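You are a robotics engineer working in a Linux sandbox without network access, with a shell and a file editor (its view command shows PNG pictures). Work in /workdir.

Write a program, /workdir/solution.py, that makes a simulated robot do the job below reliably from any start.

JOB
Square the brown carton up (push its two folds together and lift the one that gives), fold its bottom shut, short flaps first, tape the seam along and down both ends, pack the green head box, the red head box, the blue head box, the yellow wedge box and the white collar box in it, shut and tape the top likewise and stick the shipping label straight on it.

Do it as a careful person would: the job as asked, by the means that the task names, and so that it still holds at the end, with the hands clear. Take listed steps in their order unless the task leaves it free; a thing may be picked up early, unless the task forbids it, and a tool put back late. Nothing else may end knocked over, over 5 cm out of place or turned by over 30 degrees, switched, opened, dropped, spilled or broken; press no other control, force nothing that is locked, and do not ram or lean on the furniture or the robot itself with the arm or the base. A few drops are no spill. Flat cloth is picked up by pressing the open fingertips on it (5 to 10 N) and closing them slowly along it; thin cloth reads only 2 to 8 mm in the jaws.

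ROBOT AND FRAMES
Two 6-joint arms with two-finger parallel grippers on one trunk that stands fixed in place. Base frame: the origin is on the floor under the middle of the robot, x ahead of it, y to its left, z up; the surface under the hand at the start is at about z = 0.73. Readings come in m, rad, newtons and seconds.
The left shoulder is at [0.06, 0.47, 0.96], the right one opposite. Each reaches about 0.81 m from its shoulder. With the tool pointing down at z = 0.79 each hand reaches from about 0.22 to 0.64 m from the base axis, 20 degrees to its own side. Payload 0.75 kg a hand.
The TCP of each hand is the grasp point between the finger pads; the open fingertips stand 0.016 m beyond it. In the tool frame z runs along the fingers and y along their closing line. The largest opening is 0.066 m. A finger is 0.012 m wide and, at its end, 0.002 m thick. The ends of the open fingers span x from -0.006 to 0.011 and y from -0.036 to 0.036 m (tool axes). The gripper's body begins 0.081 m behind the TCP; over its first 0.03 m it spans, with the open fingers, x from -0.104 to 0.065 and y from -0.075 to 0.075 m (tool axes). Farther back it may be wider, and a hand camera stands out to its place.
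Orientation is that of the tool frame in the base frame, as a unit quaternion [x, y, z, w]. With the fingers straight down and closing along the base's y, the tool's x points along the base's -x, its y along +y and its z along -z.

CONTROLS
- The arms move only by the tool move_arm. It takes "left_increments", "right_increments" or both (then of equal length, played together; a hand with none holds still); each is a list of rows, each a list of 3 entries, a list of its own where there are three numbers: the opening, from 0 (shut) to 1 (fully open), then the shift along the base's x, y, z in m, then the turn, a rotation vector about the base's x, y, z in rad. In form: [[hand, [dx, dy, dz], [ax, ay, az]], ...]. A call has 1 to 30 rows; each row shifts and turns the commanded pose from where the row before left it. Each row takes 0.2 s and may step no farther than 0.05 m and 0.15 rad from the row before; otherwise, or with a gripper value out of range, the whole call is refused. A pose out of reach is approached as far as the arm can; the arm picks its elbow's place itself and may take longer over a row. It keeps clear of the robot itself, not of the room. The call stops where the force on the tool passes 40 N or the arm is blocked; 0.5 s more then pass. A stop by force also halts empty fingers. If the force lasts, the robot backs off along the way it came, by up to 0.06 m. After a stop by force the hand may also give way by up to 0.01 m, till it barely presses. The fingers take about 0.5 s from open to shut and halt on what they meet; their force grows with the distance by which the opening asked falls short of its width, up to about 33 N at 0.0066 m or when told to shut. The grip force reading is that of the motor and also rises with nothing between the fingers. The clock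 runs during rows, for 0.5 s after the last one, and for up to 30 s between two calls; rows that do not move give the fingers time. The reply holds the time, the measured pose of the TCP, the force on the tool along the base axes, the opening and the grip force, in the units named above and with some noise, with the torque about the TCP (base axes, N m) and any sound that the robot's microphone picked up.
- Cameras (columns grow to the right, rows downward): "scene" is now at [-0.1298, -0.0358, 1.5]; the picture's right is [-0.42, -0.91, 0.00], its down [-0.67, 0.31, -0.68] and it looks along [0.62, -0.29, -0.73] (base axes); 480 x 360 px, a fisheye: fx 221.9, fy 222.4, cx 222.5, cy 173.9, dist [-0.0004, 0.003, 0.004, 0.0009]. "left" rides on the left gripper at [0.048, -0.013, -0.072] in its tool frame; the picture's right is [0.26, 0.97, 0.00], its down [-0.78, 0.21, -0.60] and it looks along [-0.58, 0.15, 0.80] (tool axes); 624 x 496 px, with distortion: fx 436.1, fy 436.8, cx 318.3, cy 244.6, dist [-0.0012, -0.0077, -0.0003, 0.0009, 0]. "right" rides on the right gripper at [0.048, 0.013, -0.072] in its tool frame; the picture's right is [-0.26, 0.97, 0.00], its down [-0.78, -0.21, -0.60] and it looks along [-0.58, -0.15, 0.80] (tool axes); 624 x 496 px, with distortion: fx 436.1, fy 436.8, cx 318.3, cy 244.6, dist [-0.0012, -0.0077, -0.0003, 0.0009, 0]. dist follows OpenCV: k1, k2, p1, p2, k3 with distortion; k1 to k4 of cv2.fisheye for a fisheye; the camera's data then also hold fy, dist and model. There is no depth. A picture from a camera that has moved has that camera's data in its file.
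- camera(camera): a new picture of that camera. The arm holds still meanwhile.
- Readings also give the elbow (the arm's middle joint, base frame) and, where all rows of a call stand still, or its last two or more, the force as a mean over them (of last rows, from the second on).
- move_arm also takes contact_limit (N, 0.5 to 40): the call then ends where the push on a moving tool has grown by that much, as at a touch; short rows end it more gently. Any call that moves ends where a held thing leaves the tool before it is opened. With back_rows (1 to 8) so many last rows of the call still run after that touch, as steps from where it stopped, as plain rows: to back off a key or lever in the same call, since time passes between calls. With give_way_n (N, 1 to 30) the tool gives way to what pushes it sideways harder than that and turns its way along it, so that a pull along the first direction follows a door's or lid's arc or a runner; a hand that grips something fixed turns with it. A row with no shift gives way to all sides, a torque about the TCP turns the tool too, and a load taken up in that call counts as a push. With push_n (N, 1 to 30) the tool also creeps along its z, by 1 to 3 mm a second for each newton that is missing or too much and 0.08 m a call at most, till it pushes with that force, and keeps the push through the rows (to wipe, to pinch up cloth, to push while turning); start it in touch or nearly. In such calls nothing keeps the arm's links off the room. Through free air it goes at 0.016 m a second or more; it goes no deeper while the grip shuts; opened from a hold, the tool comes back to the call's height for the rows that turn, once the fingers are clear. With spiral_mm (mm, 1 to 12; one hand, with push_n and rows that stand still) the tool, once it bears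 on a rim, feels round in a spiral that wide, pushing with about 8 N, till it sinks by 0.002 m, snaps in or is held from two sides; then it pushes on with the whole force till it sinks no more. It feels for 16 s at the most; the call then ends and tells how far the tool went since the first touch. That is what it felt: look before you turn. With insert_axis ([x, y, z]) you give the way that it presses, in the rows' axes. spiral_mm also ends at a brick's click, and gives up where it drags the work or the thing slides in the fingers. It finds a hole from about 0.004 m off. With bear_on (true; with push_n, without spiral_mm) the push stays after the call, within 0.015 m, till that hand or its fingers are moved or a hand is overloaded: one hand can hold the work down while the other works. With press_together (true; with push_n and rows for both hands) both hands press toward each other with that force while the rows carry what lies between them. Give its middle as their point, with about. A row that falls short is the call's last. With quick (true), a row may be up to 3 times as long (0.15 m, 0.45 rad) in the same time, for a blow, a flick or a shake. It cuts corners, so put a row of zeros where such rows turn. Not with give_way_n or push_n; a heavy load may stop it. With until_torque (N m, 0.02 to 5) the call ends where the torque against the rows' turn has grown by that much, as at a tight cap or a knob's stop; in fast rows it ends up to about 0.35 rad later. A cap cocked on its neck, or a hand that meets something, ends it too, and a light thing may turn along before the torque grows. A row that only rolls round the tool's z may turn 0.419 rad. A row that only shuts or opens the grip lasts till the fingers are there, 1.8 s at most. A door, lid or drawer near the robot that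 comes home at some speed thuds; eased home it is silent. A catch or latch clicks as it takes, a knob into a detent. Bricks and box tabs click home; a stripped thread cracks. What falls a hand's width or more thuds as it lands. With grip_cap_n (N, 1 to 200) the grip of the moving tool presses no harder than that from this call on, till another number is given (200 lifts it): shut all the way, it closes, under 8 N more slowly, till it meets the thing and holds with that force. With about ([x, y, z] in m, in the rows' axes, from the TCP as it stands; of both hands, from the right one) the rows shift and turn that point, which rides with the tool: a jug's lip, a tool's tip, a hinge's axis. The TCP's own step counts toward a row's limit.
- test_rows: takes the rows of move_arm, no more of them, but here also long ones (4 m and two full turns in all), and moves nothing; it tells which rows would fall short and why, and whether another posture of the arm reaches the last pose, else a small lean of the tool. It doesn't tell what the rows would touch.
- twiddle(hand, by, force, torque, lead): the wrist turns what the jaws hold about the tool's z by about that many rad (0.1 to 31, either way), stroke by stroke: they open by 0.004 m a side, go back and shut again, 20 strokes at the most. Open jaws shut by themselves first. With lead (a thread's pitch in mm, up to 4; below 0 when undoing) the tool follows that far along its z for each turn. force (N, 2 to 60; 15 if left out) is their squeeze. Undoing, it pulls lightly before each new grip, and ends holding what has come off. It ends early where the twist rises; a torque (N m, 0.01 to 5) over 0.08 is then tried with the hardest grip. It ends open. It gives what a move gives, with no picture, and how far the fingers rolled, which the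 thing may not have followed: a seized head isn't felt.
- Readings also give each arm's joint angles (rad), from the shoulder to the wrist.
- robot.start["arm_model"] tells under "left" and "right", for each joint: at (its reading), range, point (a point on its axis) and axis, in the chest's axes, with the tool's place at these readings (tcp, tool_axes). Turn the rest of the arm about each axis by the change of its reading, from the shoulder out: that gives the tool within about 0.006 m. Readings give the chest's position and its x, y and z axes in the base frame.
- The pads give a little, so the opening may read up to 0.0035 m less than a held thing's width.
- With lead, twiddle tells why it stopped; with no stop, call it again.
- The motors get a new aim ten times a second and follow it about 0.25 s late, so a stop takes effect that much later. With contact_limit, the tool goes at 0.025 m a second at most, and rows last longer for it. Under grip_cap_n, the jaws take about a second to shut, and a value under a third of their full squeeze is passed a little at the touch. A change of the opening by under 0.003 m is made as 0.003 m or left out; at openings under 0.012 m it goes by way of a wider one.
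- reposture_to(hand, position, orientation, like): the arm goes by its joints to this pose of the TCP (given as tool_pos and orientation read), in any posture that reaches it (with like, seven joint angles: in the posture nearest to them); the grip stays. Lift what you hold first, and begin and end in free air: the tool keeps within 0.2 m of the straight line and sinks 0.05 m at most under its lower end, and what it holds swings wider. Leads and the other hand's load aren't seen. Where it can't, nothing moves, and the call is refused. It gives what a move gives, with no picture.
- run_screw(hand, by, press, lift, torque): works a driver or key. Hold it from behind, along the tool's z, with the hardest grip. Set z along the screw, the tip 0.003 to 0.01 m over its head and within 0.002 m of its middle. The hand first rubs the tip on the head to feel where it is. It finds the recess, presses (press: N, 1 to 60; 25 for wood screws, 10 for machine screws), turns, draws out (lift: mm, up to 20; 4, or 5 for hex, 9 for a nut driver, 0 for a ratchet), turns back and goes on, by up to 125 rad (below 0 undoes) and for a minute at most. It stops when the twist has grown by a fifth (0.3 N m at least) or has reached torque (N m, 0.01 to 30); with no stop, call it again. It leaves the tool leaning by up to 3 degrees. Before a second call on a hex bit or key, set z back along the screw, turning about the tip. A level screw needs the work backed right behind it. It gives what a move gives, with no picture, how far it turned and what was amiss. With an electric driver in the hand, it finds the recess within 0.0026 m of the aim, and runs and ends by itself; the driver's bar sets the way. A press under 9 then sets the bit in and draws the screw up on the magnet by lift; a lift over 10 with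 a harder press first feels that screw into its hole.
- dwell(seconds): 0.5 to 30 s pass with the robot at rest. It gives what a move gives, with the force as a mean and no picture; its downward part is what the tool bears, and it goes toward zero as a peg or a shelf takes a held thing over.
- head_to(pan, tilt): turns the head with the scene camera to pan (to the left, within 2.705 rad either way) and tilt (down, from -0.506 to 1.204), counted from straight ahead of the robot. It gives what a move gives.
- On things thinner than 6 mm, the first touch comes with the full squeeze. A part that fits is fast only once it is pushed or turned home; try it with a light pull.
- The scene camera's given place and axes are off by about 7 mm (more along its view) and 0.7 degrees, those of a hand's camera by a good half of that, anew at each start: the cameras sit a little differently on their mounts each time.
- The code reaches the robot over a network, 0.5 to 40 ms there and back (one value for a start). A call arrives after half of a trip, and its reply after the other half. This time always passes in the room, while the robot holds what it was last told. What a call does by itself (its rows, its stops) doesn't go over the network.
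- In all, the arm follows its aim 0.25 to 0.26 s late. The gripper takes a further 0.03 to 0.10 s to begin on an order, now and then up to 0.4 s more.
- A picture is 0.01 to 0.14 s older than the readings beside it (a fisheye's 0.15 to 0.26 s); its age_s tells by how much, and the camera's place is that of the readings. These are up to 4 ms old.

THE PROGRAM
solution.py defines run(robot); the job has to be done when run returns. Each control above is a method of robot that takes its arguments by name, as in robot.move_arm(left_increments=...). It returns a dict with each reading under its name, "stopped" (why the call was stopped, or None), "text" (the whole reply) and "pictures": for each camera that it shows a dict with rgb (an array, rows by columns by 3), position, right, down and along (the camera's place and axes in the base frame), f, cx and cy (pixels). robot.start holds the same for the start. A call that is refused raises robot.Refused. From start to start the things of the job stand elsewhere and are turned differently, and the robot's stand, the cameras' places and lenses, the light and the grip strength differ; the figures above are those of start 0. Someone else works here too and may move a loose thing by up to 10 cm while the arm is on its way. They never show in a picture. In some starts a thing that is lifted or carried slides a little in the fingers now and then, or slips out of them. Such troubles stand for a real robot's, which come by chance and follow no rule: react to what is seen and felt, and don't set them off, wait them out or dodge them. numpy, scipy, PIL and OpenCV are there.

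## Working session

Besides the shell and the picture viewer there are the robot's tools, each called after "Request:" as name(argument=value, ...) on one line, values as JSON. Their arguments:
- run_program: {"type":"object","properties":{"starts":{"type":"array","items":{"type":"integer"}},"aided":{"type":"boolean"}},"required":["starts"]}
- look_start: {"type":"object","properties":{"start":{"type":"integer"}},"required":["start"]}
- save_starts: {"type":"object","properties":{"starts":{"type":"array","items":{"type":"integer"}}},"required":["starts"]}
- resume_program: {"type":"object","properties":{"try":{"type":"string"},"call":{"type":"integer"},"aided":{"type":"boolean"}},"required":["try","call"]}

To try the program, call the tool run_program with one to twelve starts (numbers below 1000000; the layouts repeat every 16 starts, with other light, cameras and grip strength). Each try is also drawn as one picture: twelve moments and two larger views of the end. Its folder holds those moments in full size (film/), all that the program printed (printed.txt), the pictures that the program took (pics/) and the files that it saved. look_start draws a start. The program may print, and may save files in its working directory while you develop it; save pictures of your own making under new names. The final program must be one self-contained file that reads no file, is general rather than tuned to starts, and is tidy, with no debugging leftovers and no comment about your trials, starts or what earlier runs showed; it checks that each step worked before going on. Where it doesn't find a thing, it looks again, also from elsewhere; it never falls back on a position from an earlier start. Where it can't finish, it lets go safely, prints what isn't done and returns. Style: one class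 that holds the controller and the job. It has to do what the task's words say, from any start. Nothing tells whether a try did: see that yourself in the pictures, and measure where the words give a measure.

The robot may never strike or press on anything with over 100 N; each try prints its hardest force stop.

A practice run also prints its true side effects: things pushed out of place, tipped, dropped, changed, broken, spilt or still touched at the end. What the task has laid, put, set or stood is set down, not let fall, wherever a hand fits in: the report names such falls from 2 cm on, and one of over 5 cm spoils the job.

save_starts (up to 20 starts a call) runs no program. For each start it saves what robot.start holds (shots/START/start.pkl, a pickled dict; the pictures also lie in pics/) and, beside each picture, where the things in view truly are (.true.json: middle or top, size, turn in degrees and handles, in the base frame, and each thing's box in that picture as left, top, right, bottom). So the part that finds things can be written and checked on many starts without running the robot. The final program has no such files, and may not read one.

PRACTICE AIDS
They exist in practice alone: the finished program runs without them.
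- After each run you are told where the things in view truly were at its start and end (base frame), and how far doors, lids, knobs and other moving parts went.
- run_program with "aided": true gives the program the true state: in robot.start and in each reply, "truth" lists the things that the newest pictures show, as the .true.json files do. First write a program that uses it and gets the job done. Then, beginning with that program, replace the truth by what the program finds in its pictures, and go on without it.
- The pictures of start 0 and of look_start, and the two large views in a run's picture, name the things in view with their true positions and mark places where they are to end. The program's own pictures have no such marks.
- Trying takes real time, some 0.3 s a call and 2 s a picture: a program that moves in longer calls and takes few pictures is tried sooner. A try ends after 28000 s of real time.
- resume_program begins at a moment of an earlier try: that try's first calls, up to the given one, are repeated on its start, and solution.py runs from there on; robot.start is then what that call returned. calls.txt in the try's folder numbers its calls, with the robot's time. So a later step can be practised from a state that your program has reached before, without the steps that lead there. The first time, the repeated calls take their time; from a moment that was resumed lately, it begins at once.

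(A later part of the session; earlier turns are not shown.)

```bash
cd /workdir; cat src/00_head.py src/10_geom.py src/20_kin.py
```

```text
"""Squares, tapes, packs and labels a carton with two arms.

Poses are 4 x 4 matrices in the base frame. Lengths are in metres, forces in newtons, joint angles in
radians and all other angles in degrees.
"""
import math
from functools import partial
from itertools import product

import cv2
import numpy as np
from scipy.ndimage import map_coordinates
from scipy.spatial.transform import Rotation

X, Y, UP = np.eye(3)
HANDS = ('left', 'right')
OTHER = {'left': 'right', 'right': 'left'}
SIDE = {'left': 1, 'right': -1}

# The arms.
SHOULDER = {hand: np.array([.06, .47 * SIDE[hand], .96]) for hand in HANDS}
UPPER_ARM, FOREARM, TOOL, ELBOW_BEND = .3059, .3, .1997, .1957
LIMITS = np.array([[-3.054, 3.054], [-1.815, 1.2217], [.035, 3.106],
                   [-3.054, 3.054], [-1.8326, 2.199], [-3.054, 3.054]])
SERVO_GIVE = 1 / np.array([75., 260., 150., 38., 95., 40.])  # rad per N m, seen by the motors
LINK_GIVE = np.array([0, .0002, .0005, .006, .005, 0])  # rad per N m, unseen by the motors
DROOP = np.array([0, .0027, .0028, .01, .01, 0])  # rad per N m of the arm's own weight
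STICTION = np.array([.003, .003, .002, .003, .003, .004])  # rad
LOADED_STICTION = np.array([0, .0009, .0015, 0, 0, 0])  # rad per N m of the arm's own weight
STRIDE = np.array([1, 1, .8, .45, .45, .3])  # how much of the arm each joint swings
JAW = .066
TIP = np.array([.0035, 0, .017])
LENS = {hand: (np.array([.048, -.013 * SIDE[hand], -.072]), np.array([-.58, .15 * SIDE[hand], .8]))
        for hand in HANDS}
FINGER_BALLS = np.array([[.0035, .002, .011, .006], [.002, .006, -.005, .01],
                         [0, .011, -.025, .015], [-.003, .016, -.05, .02]])
PALM_BALLS = np.array(
    [[x, y, -.095, .022] for x in (-.02, .01) for y in (-.055, -.028, 0, .028, .055)]
    + [[-.085, 0, -.108, .034], [-.05, 0, -.12, .025], [.05, .013, -.08, .018], [.05, -.013, -.08, .018],
       [0, 0, -.135, .04], [0, 0, -.17, .04], [0, 0, -.2, .045]])

# The things.
TABLE = .73
LENGTH, WIDTH, HEIGHT, FLAP, BOARD = .22, .15, .096, .076, .0035
BOXES = {'green': (.092, .03, .03), 'red': (.098, .033, .033), 'blue': (.104, .035, .035),
         'yellow': (.07, .04, .03), 'white': (.08, .045, .028)}
BOX_WEIGHTS = {'green': 3., 'red': 4., 'blue': 5., 'yellow': 1., 'white': 1.}
LABEL, FEEDER = (.114, .076), (.118, .12, .075)
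GUN_HEIGHT = .029  # of its handle's middle as it lies; the gun's x runs from there to its nose
ROLLER = np.array([.231, -.0326, 0])
ROLL = np.array([.1285, .0265, 0])


# Geometry.

def unit(v):
    return np.asarray(v, float) / np.linalg.norm(v)


def cos(degrees):
    return math.cos(math.radians(degrees))


def sin(degrees):
    return math.sin(math.radians(degrees))


def rx(a):
    return np.array([[1, 0, 0], [0, cos(a), -sin(a)], [0, sin(a), cos(a)]])


def ry(a):
    return np.array([[cos(a), 0, sin(a)], [0, 1, 0], [-sin(a), 0, cos(a)]])


def rz(a):
    return np.array([[cos(a), -sin(a), 0], [sin(a), cos(a), 0], [0, 0, 1]])


def rotvec(matrix):
    return Rotation.from_matrix(matrix).as_rotvec()


def rotation(vector):
    return cv2.Rodrigues(np.array(vector, float))[0]


def wrap(angle, period=360):
    return (angle + period / 2) % period - period / 2


def pose(position=(0, 0, 0), axes=None):
    frame = np.eye(4)
    frame[:3, 3] = position
    if axes is not None:
        frame[:3, :3] = axes
    return frame


def turned(axes):
    return pose(axes=axes)


def flat(place, height=TABLE):
    """The pose of a place on the table, given as x, y and heading."""
    return pose([place[0], place[1], height], rz(place[2]))


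def bearing(vector):
    return math.degrees(math.atan2(vector[1], vector[0]))


def inverse(frame):
    return pose(-frame[:3, :3].T @ frame[:3, 3], frame[:3, :3].T)


def apply(frame, points):
    return np.asarray(points, float) @ frame[:3, :3].T + frame[:3, 3]


def shifted(frame, step):
    return pose(frame[:3, 3] + step, frame[:3, :3])


def nudged(frame, twist):
    return frame @ pose(twist[:3], rotation(twist[3:]))


def difference(a, b):
    """The shift and the rotation vector from pose a to pose b."""
    return np.r_[b[:3, 3] - a[:3, 3], rotvec(b[:3, :3] @ a[:3, :3].T)]


def moved(frame, twist):
    return pose(frame[:3, 3] + twist[:3], rotation(twist[3:]) @ frame[:3, :3])


def blend(a, b, share):
    return moved(a, difference(a, b) * share)


def aim(toward, tilt=0, roll=0):
    """Tool axes: straight down, leaned by tilt to point toward a heading, then rolled."""
    return rz(toward) @ ry(180 - tilt) @ rz(roll)


def tip_at(point, axes, tip=TIP):
    return pose(np.asarray(point, float) - axes @ tip, axes)


def eye_at(hand, point, distance, axes):
    """The tool pose from which that hand's camera looks at a point."""
    place, along = LENS[hand]
    return tip_at(point, axes, place + distance * unit(along))


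# Shapes are lists of convex parts, each an array of its corners.

CUBE = np.array([[x, y, z] for x in (-.5, .5) for y in (-.5, .5) for z in (-.5, .5)])


def slab(size, middle=(0, 0, 0)):
    return CUBE * size + middle


def drum(middle, radius, low, high):
    return np.array([[radius * cos(a), radius * sin(a), z] for a in range(0, 360, 15) for z in (low, high)]) + middle


def placed(frame, parts):
    return [apply(frame, part) for part in parts]


def bounds(frame, parts):
    """A box round parts that are given in a frame, as its pose and half its size."""
    low, high = np.vstack(parts).min(0), np.vstack(parts).max(0)
    return frame @ pose((low + high) / 2), (high - low) / 2


def region(low, high):
    return bounds(pose(), [low, high])


def carton_parts(corner=90., upper=(0, 0, 0, 0), lower=(0, 0, 0, 0)):
    """Walls and flaps about the carton's middle, in the order -y, -x, +y, +x; a flap is shut at 90 degrees."""
    long, short = X * LENGTH, np.array([-cos(corner), sin(corner), 0]) * WIDTH
    ring = np.array([long, 0 * long, short, short + long]) - (long + short) / 2
    parts = []
    for k in range(4):
        run = ring[(k + 1) % 4] - ring[k]
        size = np.linalg.norm(run)
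        wall = pose(ring[k] + run / 2, rz(bearing(run))) @ pose(Y * BOARD / 2)
        half = HEIGHT / 2 - .004 * (k % 2)
        parts.append(apply(wall, slab((size, BOARD, 2 * half))))
        for end, angle in ((1, upper[k]), (-1, lower[k])):
            hinge = wall @ pose(UP * end * half, rx(end * angle))
            parts.append(apply(hinge, slab((size - .006, BOARD, FLAP), UP * end * FLAP / 2)))
    return parts


def lying_pose(place, corner):
    """The carton lying on a long wall, whose middle is at the place and whose left fold is toward its heading."""
    return flat(place, TABLE + BOARD) @ pose([-cos(corner) * WIDTH / 2, 0, sin(corner) * WIDTH / 2], rx(90))


def gun_layers(frame):
    handle = np.vstack([slab((.134, .022, .022), X * .002), slab((.134, .013, .031), X * .002)])
    span = apply(pose((.197, .005, 0), rz(-64.5)), slab((.098, .001, .048)))
    return [('red', placed(frame, [handle, drum(ROLL, .0375, .025, .026)])),
            ('brown', placed(frame, [drum(ROLL, .053, -.0255, .0255), span, drum(ROLLER, .013, -.024, .024)]))]


def feeder_layers(place):
    """The place is that of the label; its heading leads from the loose end to the feeder."""
    label = slab((*LABEL, .0002), UP * FEEDER[2])
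    body = slab(FEEDER, (.026, 0, FEEDER[2] / 2))
    return [('paper', placed(flat(place), [label])), ('grey', placed(flat(place), [label, body]))]


def box_layers(name, place, floor=TABLE):
    return [(name, placed(flat(place, floor), [slab(BOXES[name], UP * BOXES[name][2] / 2)]))]


# Kinematics.

def chain(hand, q):
    """The tool's pose, and a point on each joint's axis with its direction."""
    s, d = -SIDE[hand], np.degrees(q)
    waist = rz(s * d[0])
    elbow = SHOULDER[hand] + waist @ ry(d[1] + math.degrees(ELBOW_BEND))[:, 2] * UPPER_ARM
    forearm = waist @ ry(d[1] + d[2])
    wrist = elbow + forearm[:, 2] * FOREARM
    palm = forearm @ rz(s * d[3]) @ ry(d[4])
    points = np.array([SHOULDER[hand], SHOULDER[hand], elbow, elbow, wrist, wrist])
    axes = np.array([s * UP, waist[:, 1], waist[:, 1], s * forearm[:, 2], palm[:, 1], s * palm[:, 2]])
    return pose(wrist + palm[:, 2] * TOOL, palm @ rz(s * d[5])), points, axes


def forward(hand, q):
    return chain(hand, q)[0]


def solve(hand, frame, near=None, bend=1):
    """Joint angles for a tool pose, or None: those nearest to near, else those with the wrist bent that way."""
    s, wrist = -SIDE[hand], frame[:3, 3] - frame[:3, 2] * TOOL - SHOULDER[hand]
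    reach = np.linalg.norm(wrist)
    if not .05 < reach < UPPER_ARM + FOREARM - 1e-4:
        return None
    waist, pitch = math.atan2(wrist[1], wrist[0]), math.acos(wrist[2] / reach)
    upper = pitch - math.acos((UPPER_ARM ** 2 + reach ** 2 - FOREARM ** 2) / (2 * UPPER_ARM * reach))
    fore = pitch + math.acos((FOREARM ** 2 + reach ** 2 - UPPER_ARM ** 2) / (2 * FOREARM * reach))
    m = (rz(math.degrees(waist)) @ ry(math.degrees(fore))).T @ frame[:3, :3]
    found = []
    for b in (bend,) if near is None else (1, -1):
        q = np.array([s * waist, upper - ELBOW_BEND, fore - upper + ELBOW_BEND,
                      s * math.atan2(b * m[1, 2], b * m[0, 2]), b * math.acos(np.clip(m[2, 2], -1, 1)),
                      s * math.atan2(b * m[2, 1], -b * m[2, 0])])
        if near is None:
            return q
        q[[3, 5]] += 2 * np.pi * np.round((near - q)[[3, 5]] / (2 * np.pi))
        found.append(q)
    return min(found, key=lambda q: np.abs(q - near).sum())


def margin(q):
    """How far the joints are from their limits and the elbow from being straight."""
    return -1. if q is None else min(np.min(q - LIMITS[:, 0]), np.min(LIMITS[:, 1] - q), q[2] - .55)


def gravity(hand, q):
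    """The torque of the arm's own weight on each joint."""
    tool, points, axes = chain(hand, q)
    shoulder, elbow, wrist = points[::2]
    masses = ((.8, shoulder + .7 * (elbow - shoulder), 2), (.7, (elbow + wrist) / 2, 3),
              (1., wrist + .085 * tool[:3, 2] - .008 * tool[:3, 0], 6))
    torque = np.zeros(6)
    for mass, middle, joints in masses:
        arm = middle - points[:joints]
        torque[:joints] += 9.81 * mass * (arm[:, 0] * axes[:joints, 1] - arm[:, 1] * axes[:joints, 0])
    return torque


def hand_balls(opening):
    finger = FINGER_BALLS + [0, opening / 2, 0, 0]
    return np.vstack([finger, finger * [1, -1, 1, 1], PALM_BALLS])


def arm_balls(hand, q, balls):
    """Middles and radii of balls that cover the arm, with the given ones at its tool."""
    tool, points, _ = chain(hand, q)
    shoulder, elbow, wrist = points[::2]
    shares = np.arange(6)[:, None] / 6
    middles = [apply(tool, balls[:, :3]), elbow + shares * (wrist - elbow), shoulder + shares[4:] * (elbow - shoulder)]
    return np.vstack(middles), np.r_[balls[:, 3], .055, .045, .04, .04, .04, .04, .05, .05]


def distances(points, boxes):
    """The signed distance from each point to the nearest of the boxes."""
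    frames, halves = np.array([frame for frame, _ in boxes]), np.array([half for _, half in boxes])
    excess = np.abs((points - frames[:, None, :3, 3]) @ frames[:, :3, :3]) - halves[:, None]
    return (np.linalg.norm(np.maximum(excess, 0), axis=2) + np.minimum(excess.max(2), 0)).min(0)


def clearance(hand, q, opening, boxes):
    points, radii = arm_balls(hand, q, hand_balls(opening))
    return (distances(points, boxes) - radii).min()


def plan(start, goal, gap, room):
    """Joint-space waypoints whose gap to the surroundings is room, and near the ends as wide as they allow."""
    ends = ((start, gap(start)), (goal, gap(goal)))
    random = np.random.default_rng(0)

    def apart(a, b):
        return np.linalg.norm((a - b) * STRIDE, axis=-1)

    def free(a, b):
        steps = np.linspace(a, b, int(apart(a, b) / .03) + 2)[1:]
        return all(gap(q) >= min(room, *(g - .002 + .08 * apart(q, end) for end, g in ends)) for q in steps)

    if free(start, goal):
        return [start, goal]
    trees = ([[start]], [[goal]])
    for attempt in range(2000):
        q = start + (goal - start) * random.random() + random.normal(size=6) * (.25 + attempt * .001) / STRIDE ** .5
        q = np.clip(q, LIMITS[:, 0] + .1, LIMITS[:, 1] - .1)
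        if abs(q[4]) < .3 or q[4] * start[4] < 0 and q[4] * goal[4] < 0 or margin(q) < 0:
            continue
        halves = []
        for tree in trees:
            branch = tree[apart(np.array([b[-1] for b in tree]), q).argmin()]
            short = branch[-1] + (q - branch[-1]) * min(1, .15 / apart(branch[-1], q))
            if free(branch[-1], q):
                tree.append(branch + [q])
                halves.append(tree[-1])
            elif abs(short[4]) > .15 and free(branch[-1], short):
                tree.append(branch + [short])
        if len(halves) == 2:
            break
    else:
        return None
    way = halves[0] + halves[1][-2::-1]
    for _ in range(25):
        (i, u), (j, v) = (divmod(share, 1) for share in np.sort(random.random(2)) * (len(way) - 1))
        i, j = int(i), int(j)
        a, b = way[i] + u * (way[i + 1] - way[i]), way[j] + v * (way[j + 1] - way[j])
        if i < j and min(abs(a[4]), abs(b[4])) > .15 and free(a, b):
            way = way[:i + 1] + [a, b] + way[j + 1:]
    kept = [0]
    while kept[-1] < len(way) - 1:
        i = kept[-1]
        kept.append(next((j for j in range(len(way) - 1, i + 1, -1) if free(way[i], way[j])), i + 1))
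    return [way[i] for i in kept]
```

```bash
cd /workdir; cat src/40_ctrl.py src/50_see.py
```

```text
class CartonPacker:
    """Controls both arms and does the job."""

    def __init__(self, robot):
        self.robot, self.reply = robot, robot.start
        self.offsets = {hand: np.zeros(6) for hand in HANDS}
        self.mounts = {camera: np.zeros(6) for camera in (*HANDS, 'scene')}
        self.mats = {}
        self.grip = dict.fromkeys(HANDS, 1.)
        self.held = dict.fromkeys(HANDS)  # a thing's name and how it is gripped
        self.load = {hand: np.zeros((0, 4)) for hand in HANDS}  # balls round what is held, in tool axes
        self.weight = {hand: (TIP, 0.) for hand in HANDS}
        self.contact = dict.fromkeys(HANDS, TIP)
        self.push = {hand: np.zeros(3) for hand in HANDS}
        self.trim = {hand: np.zeros(6) for hand in HANDS}
        self.drift = {hand: np.zeros(6) for hand in HANDS}  # the way each joint turned last, from -1 to 1
        self.sent = {hand: self.reading(hand) for hand in HANDS}
        self.goal = {hand: self.tool(hand) for hand in HANDS}
        self.unsure = set(HANDS)  # hands whose commanded pose is not exactly known
        self.sounds = ''
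        self.in_hand = GUN_HELD  # the gun in the right tool's axes
        self.gun_home = None
        self.seat = None  # of the label on the carton, once it lies there
        self.places = {}  # of the things that lie on the table
        self.packed = []
        self.headroom = .09  # kept above the table on the way
        self.lying, self.corner, self.upper, self.lower = True, 2., np.zeros(4), np.zeros(4)  # of the carton

    # Readings.

    def reading(self, hand):
        return pose(self.reply[hand + '_tool_pos'], Rotation.from_quat(self.reply[hand + '_orientation']).as_matrix())

    def joints(self, hand):
        return np.delete(np.array(self.reply[hand + '_joint angles']), 2)

    def width(self, hand):
        return self.reply[hand + '_width']

    def torques(self, hand, q):
        """What the joints bear from the push and from the weight that is held."""
        tool, points, axes = chain(hand, q)
        middle, weight = self.weight[hand]
        loads = ((self.contact[hand], self.push[hand]), (middle, UP * weight))
        return sum((np.cross(apply(tool, point) - points, force) * axes).sum(1) for point, force in loads)

    def error(self, hand, q):
        """How far each joint truly is from its reading."""
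        return self.offsets[hand] + LINK_GIVE * (gravity(hand, q) - self.torques(hand, q))

    def tool(self, hand):
        q = self.joints(hand)
        return forward(hand, q + self.error(hand, q)) @ inverse(forward(hand, q)) @ self.reading(hand)

    def order(self, hand, q):
        """The joint angles to ask for so that the joints truly come to q."""
        weight = gravity(hand, q)
        friction = (STICTION + LOADED_STICTION * np.abs(weight)) * self.drift[hand]
        return q - self.error(hand, q) + SERVO_GIVE * self.torques(hand, q) - DROOP * weight + friction

    def note_turn(self, hand, turn):
        self.drift[hand] = np.clip(self.drift[hand] + turn / .004, -1, 1)

    def posture(self, hand, frame, near=None):
        near = self.joints(hand) if near is None else near
        q = solve(hand, frame, near)
        return near if q is None else q

    def miss(self, hand):
        return difference(self.tool(hand), self.goal[hand])

    def balls(self, hand):
        return np.vstack([hand_balls(max(self.width(hand), self.grip[hand] * JAW)), self.load[hand]])

    # Motion.

    def play(self, rows, **options):
        """Sends one call of rows per hand; returns why it ended early, if it did."""
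        before = {hand: self.reading(hand) for hand in rows}
        self.reply = self.robot.move_arm(**{hand + '_increments': r for hand, r in rows.items()}, **options)
        self.sounds += self.reply.get('heard', '') + ' '
        why = self.reply['stopped'] or next((key for key in self.reply if 'out of reach' in key), None)
        if why or 'push_n' in options:
            self.unsure |= set(rows)
        for hand in rows if why else ():
            if "row's line" in why:
                whole = np.sum([np.r_[shift, turn] for _, shift, turn in rows[hand]], axis=0)
                share = whole[:3] @ (self.reading(hand) - before[hand])[:3, 3] / (whole[:3] @ whole[:3])
                self.sent[hand] = moved(self.sent[hand], whole * (share - 1))
            else:
                self.sent[hand] = self.reading(hand)
            self.push[hand], self.trim[hand], self.goal[hand] = np.zeros(3), np.zeros(6), self.tool(hand)
        return why

    def row(self, hand, target):
        step = difference(self.sent[hand], target)
        step[:3] *= min(1, .0499 / (np.linalg.norm(step[:3]) + 1e-9))
        step[3:] *= min(1, .149 / (np.linalg.norm(step[3:]) + 1e-9))
        self.sent[hand] = moved(self.sent[hand], step)
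        return [self.grip[hand], step[:3].tolist(), step[3:].tolist()]

    def move(self, paths, speed=.15, turn=.5, push=None, wait=0, **options):
        """Moves hands together along straight lines through a pose or as many poses each.

        push gives the force with which each hand is to bear on its contact, at the end or at each pose.
        """
        paths = {hand: [self.goal[hand], *np.reshape(path, (-1, 4, 4))] for hand, path in paths.items()}
        count = len(next(iter(paths.values()))) - 1
        forces = {hand: np.vstack([self.push[hand], np.broadcast_to((push or {}).get(hand, 0.), (count, 3))])
                  for hand in paths}
        costs = np.full(count, 1e-6)
        for hand, path in paths.items():
            steps = np.array([difference(a, b) for a, b in zip(path, path[1:])])
            costs = np.max([costs, np.linalg.norm(steps[:, :3], axis=1) / (.2 * speed),
                            np.linalg.norm(steps[:, 3:], axis=1) / (.2 * turn),
                            np.linalg.norm(np.diff(forces[hand], axis=0), axis=1) / 3], axis=0)
        total = np.r_[0, np.cumsum(costs)]
        shares = np.interp(np.linspace(0, total[-1], math.ceil(total[-1]) + 1)[1:], total, np.arange(count + 1))
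        shares = np.r_[shares, [count] * wait]
        for first in range(0, len(shares), 30):
            rows = {hand: [] for hand in paths}
            for hand, path in paths.items():
                q = self.posture(hand, self.goal[hand])
                for share in shares[first:first + 30]:
                    k = min(int(share), count - 1)
                    goal = self.goal[hand] = blend(path[k], path[k + 1], share - k)
                    self.push[hand] = forces[hand][k] + (share - k) * (forces[hand][k + 1] - forces[hand][k])
                    q, before = self.posture(hand, goal, q), q
                    self.note_turn(hand, q - before)
                    target = forward(hand, self.order(hand, q)) @ inverse(forward(hand, q)) @ goal
                    rows[hand].append(self.row(hand, moved(target, self.trim[hand])))
            why = self.play(rows, **options)
            if why:
                return why
        return None

    def glide(self, paths, **options):
        """A move that has to run to its end."""
        why = self.move(paths, **options)
        require(not why, f'a move was cut short ({why})')

    def settle(self, *hands, within=.002, tries=3):
        """Makes up for what the joints' friction leaves of a move."""
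        for _ in range(tries):
            off = [hand for hand in hands if np.linalg.norm(self.miss(hand)[:3]) > within]
            if not off:
                return
            for hand in off:
                self.note_turn(hand, self.posture(hand, self.goal[hand]) - self.posture(hand, self.tool(hand)))
                self.trim[hand] = self.trim[hand] + .75 * self.miss(hand)
            self.glide({hand: self.goal[hand] for hand in off}, push=dict(self.push))

    def touch(self, hand, expected, way=-UP, doubt=.007, force=4):
        """Moves slowly on till the hand meets something near a pose; returns by how much it went beyond that pose."""
        for _ in range(3):
            met = self.move({hand: shifted(expected, way * (doubt + .012))}, speed=.02, contact_limit=force)
            beyond = way @ (self.tool(hand) - expected)[:3, 3]
            if not met or beyond > -doubt:
                break
        return np.clip(beyond, -doubt, doubt)

    def jaws(self, hand, opening, rows=4, **options):
        self.grip[hand] = min(opening / JAW, 1.)
        return self.move({hand: self.goal[hand]}, push=dict(self.push), wait=rows, **options)

    def gap_function(self, hand, obstacles):
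        """The distance of that arm, by its joint angles, from the obstacles and the other arm."""
        other, balls = OTHER[hand], self.balls(hand)
        others, sizes = arm_balls(other, self.joints(other) + self.offsets[other], self.balls(other))

        def gap(q):
            points, radii = arm_balls(hand, q, balls)
            between = np.linalg.norm(points[:, None] - others, axis=2) - radii[:, None] - sizes
            return min((distances(points, obstacles) - radii).min(), between.min() - .01)
        return gap

    def ease(self, hand, poses, obstacles=(), opening=0., bend=1, room=0.):
        """How well a hand can pass through poses; below 0 it is short of reach or of room."""
        q, worst = solve(hand, poses[0], bend=bend), 1.
        for frame in poses:
            q = None if q is None else solve(hand, frame, q)
            if q is None:
                return -1.
            worst = min(worst, margin(q) - .08, q[4] * bend - .25)
            if obstacles and worst > 0:
                worst = min(worst, 30 * (clearance(hand, q, opening, obstacles) - room))
        return worst

    def go(self, hand, goal, room=.025, speed=.22, bend=1):
        """Takes a hand to a pose by its joints, round everything that is known."""
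        end = solve(hand, goal, bend=bend)
        require(margin(end) > 0, f'the {hand} hand cannot reach {goal[:3, 3].round(2)}')
        self.push[hand], self.trim[hand] = np.zeros(3), np.zeros(6)
        begin = self.posture(hand, self.sent[hand])
        if hand in self.unsure:
            self.reposture(hand, begin)
        obstacles = [*self.obstacles(), region((-1, -2, 0), (2, 2, TABLE + self.headroom))]
        way = plan(2 * begin - self.order(hand, begin), end, self.gap_function(hand, obstacles), room)
        require(way, f'there is no free way for the {hand} hand')
        self.note_turn(hand, way[-1] - way[-2])
        way = [begin] + [self.order(hand, q) for q in way[1:]]
        rows = []
        for a, b in zip(way, way[1:]):
            if a[4] * b[4] < 0:  # a straight wrist is crossed by its pitch alone
                straight, side = a + (b - a) * a[4] / (a[4] - b[4]), np.eye(6)[4] * np.sign(a[4]) * .15
                self.send(hand, rows + self.joint_rows(hand, a, straight + side, speed))
                rows, a = [], straight - side
                self.reposture(hand, a)
            rows += self.joint_rows(hand, a, b, speed)
        self.goal[hand] = goal
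        self.send(hand, rows)

    def reposture(self, hand, q):
        frame = self.sent[hand] = forward(hand, q)
        self.unsure.discard(hand)
        self.reply = self.robot.reposture_to(hand=hand, position=frame[:3, 3].tolist(), like=np.insert(q, 2, 0).tolist(),
                                             orientation=Rotation.from_matrix(frame[:3, :3]).as_quat().tolist())

    def joint_rows(self, hand, a, b, speed):
        frames = [forward(hand, q) for q in np.linspace(a, b, 21)]
        steps = np.array([difference(p, q) for p, q in zip(frames, frames[1:])]) * 20
        count = max(np.abs(b - a).max() / .2, np.linalg.norm(steps[:, :3], axis=1).max() / (.2 * speed),
                    np.linalg.norm(steps[:, 3:], axis=1).max() / .13)
        return [self.row(hand, forward(hand, q)) for q in np.linspace(a, b, int(count) + 2)[1:]]

    def send(self, hand, rows):
        for first in range(0, len(rows), 30):
            why = self.play({hand: rows[first:first + 30]})
            require(not why, f'the {hand} hand was stopped on its way ({why})')

    # Seeing.

    def look(self, camera):
        picture = self.robot.camera(camera=camera)['pictures'][camera]
        zoom = 2 if camera == 'scene' else 1
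        view = {'camera': camera, 'model': picture['model'], 'dist': picture['dist'],
                'rgb': cv2.resize(picture['rgb'].astype(np.float32), None, fx=zoom, fy=zoom),
                'focal': np.array([picture['f'], picture['fy']]) * zoom,
                'middle': (np.array([picture['cx'], picture['cy']]) + .5) * zoom - .5,
                'read': pose(picture['position'], np.column_stack([picture[k] for k in ('right', 'down', 'along')]))}
        if camera != 'scene':
            q = self.joints(camera)
            view['read'] = inverse(forward(camera, q)) @ view['read']
            view['joints'] = q + self.error(camera, q) - self.offsets[camera]
        view['pose'] = camera_pose(view, self.offsets.get(camera), self.mounts[camera])
        if camera in self.mats:
            self.classify(view)
        return view

    def classify(self, view):
        """Adds the colours to a view, and the pixels in which the robot itself may be in the way."""
        camera = view['camera']
        view['colours'] = colour_maps(view, self.mats[camera])
        blind = np.zeros(view['rgb'].shape[:2], np.uint8)
        for hand in HANDS:
            points, radii = arm_balls(hand, self.joints(hand) + self.offsets[hand], hand_balls(self.width(hand)))
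            depths = (points - view['pose'][:3, 3]) @ view['pose'][:3, 2]
            for pixel, depth, radius in zip(project(view, view['pose'], points), depths, radii):
                if hand != camera and depth > .05 and np.abs(pixel).max() < 3000:
                    cv2.circle(blind, pixel.astype(int).tolist(), int(view['focal'][0] * (radius + .015) / depth), 1, -1)
        dark, plain = (np.uint8(view['colours'][name] > .5) for name in ('dark', 'plain'))
        if camera == 'scene':
            blind |= cv2.dilate(paint(view, contours(view, view['pose'], [PLINTH], .1)), disc(6))
            blind &= cv2.dilate(cv2.morphologyEx(dark | plain, cv2.MORPH_OPEN, disc(2)), disc(3))
        else:
            blind = cv2.dilate(cv2.morphologyEx(dark, cv2.MORPH_OPEN, disc(6)), disc(2))
        view['blind'] = blind.astype(np.float32)

    def peer(self, hand, point, distance=.25):
        """Takes a hand's camera to where it looks at a point as steeply as it can; returns that view."""
        toward = bearing(point - SHOULDER[hand])
        poses = [eye_at(hand, point, distance, aim(toward + turn, tilt)) for tilt in (-5, 10, 25) for turn in (0, 30, -30)]
        self.grip[hand] = 1.
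        self.go(hand, max(poses, key=lambda frame: min(self.ease(hand, [frame], self.obstacles(), JAW), .15)))
        return self.look(hand)

    def carton_pose(self, place, corner):
        """The carton's middle; its x runs along the long walls to the left."""
        if self.lying:
            return lying_pose(place, corner)
        return flat(place, TABLE + HEIGHT / 2 + (FLAP if self.lower[0] < 45 else .002))

    def rim(self):
        return shifted(self.carton_pose(self.places['carton'], self.corner), UP * HEIGHT / 2)

    def layers(self, name, place):
        """How a thing looks that lies at a place."""
        if name == 'carton':
            parts = carton_parts(self.corner, self.upper, self.lower)
            return [('brown', placed(self.carton_pose(place, self.corner), parts))]
        if name == 'gun':
            return gun_layers(flat(place, TABLE + GUN_HEIGHT))
        return feeder_layers(place) if name == 'label' else box_layers(name, place)

    def outline(self, name, place):
        frame = flat(place)
        parts = [part for _, parts in self.layers(name, place) for part in placed(inverse(frame), parts)]
        return bounds(frame, parts + [GUN_HEAD] * (name == 'gun'))

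    def obstacles(self, *ignored):
        return FURNITURE + [self.outline(name, place) for name, place in self.places.items() if name not in ignored]

    def spot(self, view, name):
        """Seeks a thing all over the table in one view; returns its place or None."""
        colour, height, inner, outer, middle, headings = SIGNS[name]

        def model(place):
            return self.layers(name, place)

        found = []
        for blob in blobs(view, colour, TABLE + height, inner, outer, 5):
            trials = [np.r_[blob - rz(h)[:2, :2] @ middle, h] for h in headings]
            place = search([view], model, max(trials, key=lambda p: match(view, model(p))), (inner / 2, inner / 2, 15), 3)
            place = fit([view], model, place, (.01, .01, 10))[0]
            found.append((match(view, model(place)), place))
        score, place = max(found, key=lambda item: item[0], default=(0, None))
        return place if score > .5 else None

    def refind(self, view, name):
        """Corrects a thing's place by one view; tells whether the thing was seen."""
        def model(place):
            return self.layers(name, place)

        place = search([view], model, self.places[name], (.012, .012, 9), 3)
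        place = fit([view], model, place, (.01, .01, 10))[0]
        score = match(view, model(place))
        if score < .9 and (other := self.spot(view, name)) is not None and match(view, model(other)) > score + .03:
            place, score = other, match(view, model(other))
        if score > .55:
            self.places[name] = place
        return score > .55

    def seek(self, name):
        """Looks for a thing with the head, then with each hand, till it is found."""
        for hand, point in [(None, None), ('scene', None), *LOOKOUTS]:
            if hand == 'scene':
                self.park()
            elif hand:
                self.grip[hand] = 1.
                self.go(hand, eye_at(hand, [*point, TABLE], .4, aim(0)))
            view = self.look(hand or 'scene')
            if name in self.places:
                if self.refind(view, name):
                    return
            elif (place := self.spot(view, name)) is not None:
                self.places[name] = place
                return
        raise RuntimeError(f'the {TITLES[name]} is not to be seen')

    def see_carton(self, doubt=.015, corner=2., flaps=(0, 0, 0, 0), cameras=('scene',)):
        """Measures the carton's place, corner and upper flaps, given how far each may be from what is expected."""
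        def model(x):
            return [('brown', placed(self.carton_pose(x[:3], x[3]), carton_parts(x[3], x[4:], self.lower)))]

        views = [self.look(camera) for camera in cameras]
        for view in views if self.packed else ():
            hide(view, placed(self.carton_pose(self.places['carton'], self.corner), [CONTENTS]))
        spread = np.r_[doubt, doubt, doubt * 400, corner, flaps]
        x = search(views, model, np.r_[self.places['carton'], self.corner, self.upper], spread, 3)
        x = fit(views, model, x, spread + 1e-3)[0]
        self.places['carton'], self.corner, self.upper = x[:3], x[3], x[4:]
        return match(views[0], model(x))

    def check_carton(self, failure):
        """Measures the carton where it should be, and if it is not there, all round."""
        if self.see_carton() < .8:
            self.park()
            require(self.see_carton(doubt=.06, corner=8) > .75 or self.see_carton() > .75, failure)

    def calibrate(self, views):
        """Fits the joints' offsets, the cameras' mounts and the things' places to the views, all at once."""
        names = [name for name in ('carton', *BOXES) if name in self.places]
        cameras = [*HANDS, 'scene']
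        mount = [.004] * 3 + [.007] * 3
        spread = np.r_[np.tile(np.radians([1, 1, 1, 3, 2, 3]), 2), mount, mount, [.007] * 3 + [.012] * 3,
                       np.tile([.0008] * 3 + [.003] * 3, len(views)), np.tile([.03, .03, 15], len(names))]
        start = np.r_[np.zeros(30 + 6 * len(views)), np.concatenate([self.places[name] for name in names])]

        def places(x):
            return dict(zip(names, x[-3 * len(names):].reshape(-1, 3)))

        def model(x):
            return [layer for name, place in places(x).items() for layer in self.layers(name, place)]

        def poses(x):
            rows = x[:30 + 6 * len(views)].reshape(-1, 6)
            return [nudged(camera_pose(view, rows[cameras.index(view['camera'])], rows[2 + cameras.index(view['camera'])]),
                           own * (view['camera'] != 'scene')) for view, own in zip(views, rows[5:])]

        x, _, counts = fit(views, model, start, spread, (70, 50, 30, 18, 10, 6, 4, 3), poses)
        self.offsets = dict(zip(HANDS, x[:12].reshape(2, 6)))
        self.mounts = dict(zip(cameras, x[12:30].reshape(3, 6)))
        self.places.update(places(x))
        for view, camera in zip(views, poses(x)):
            view['pose'] = camera
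        for hand in HANDS:
            self.goal[hand] = self.tool(hand)
        return counts
```

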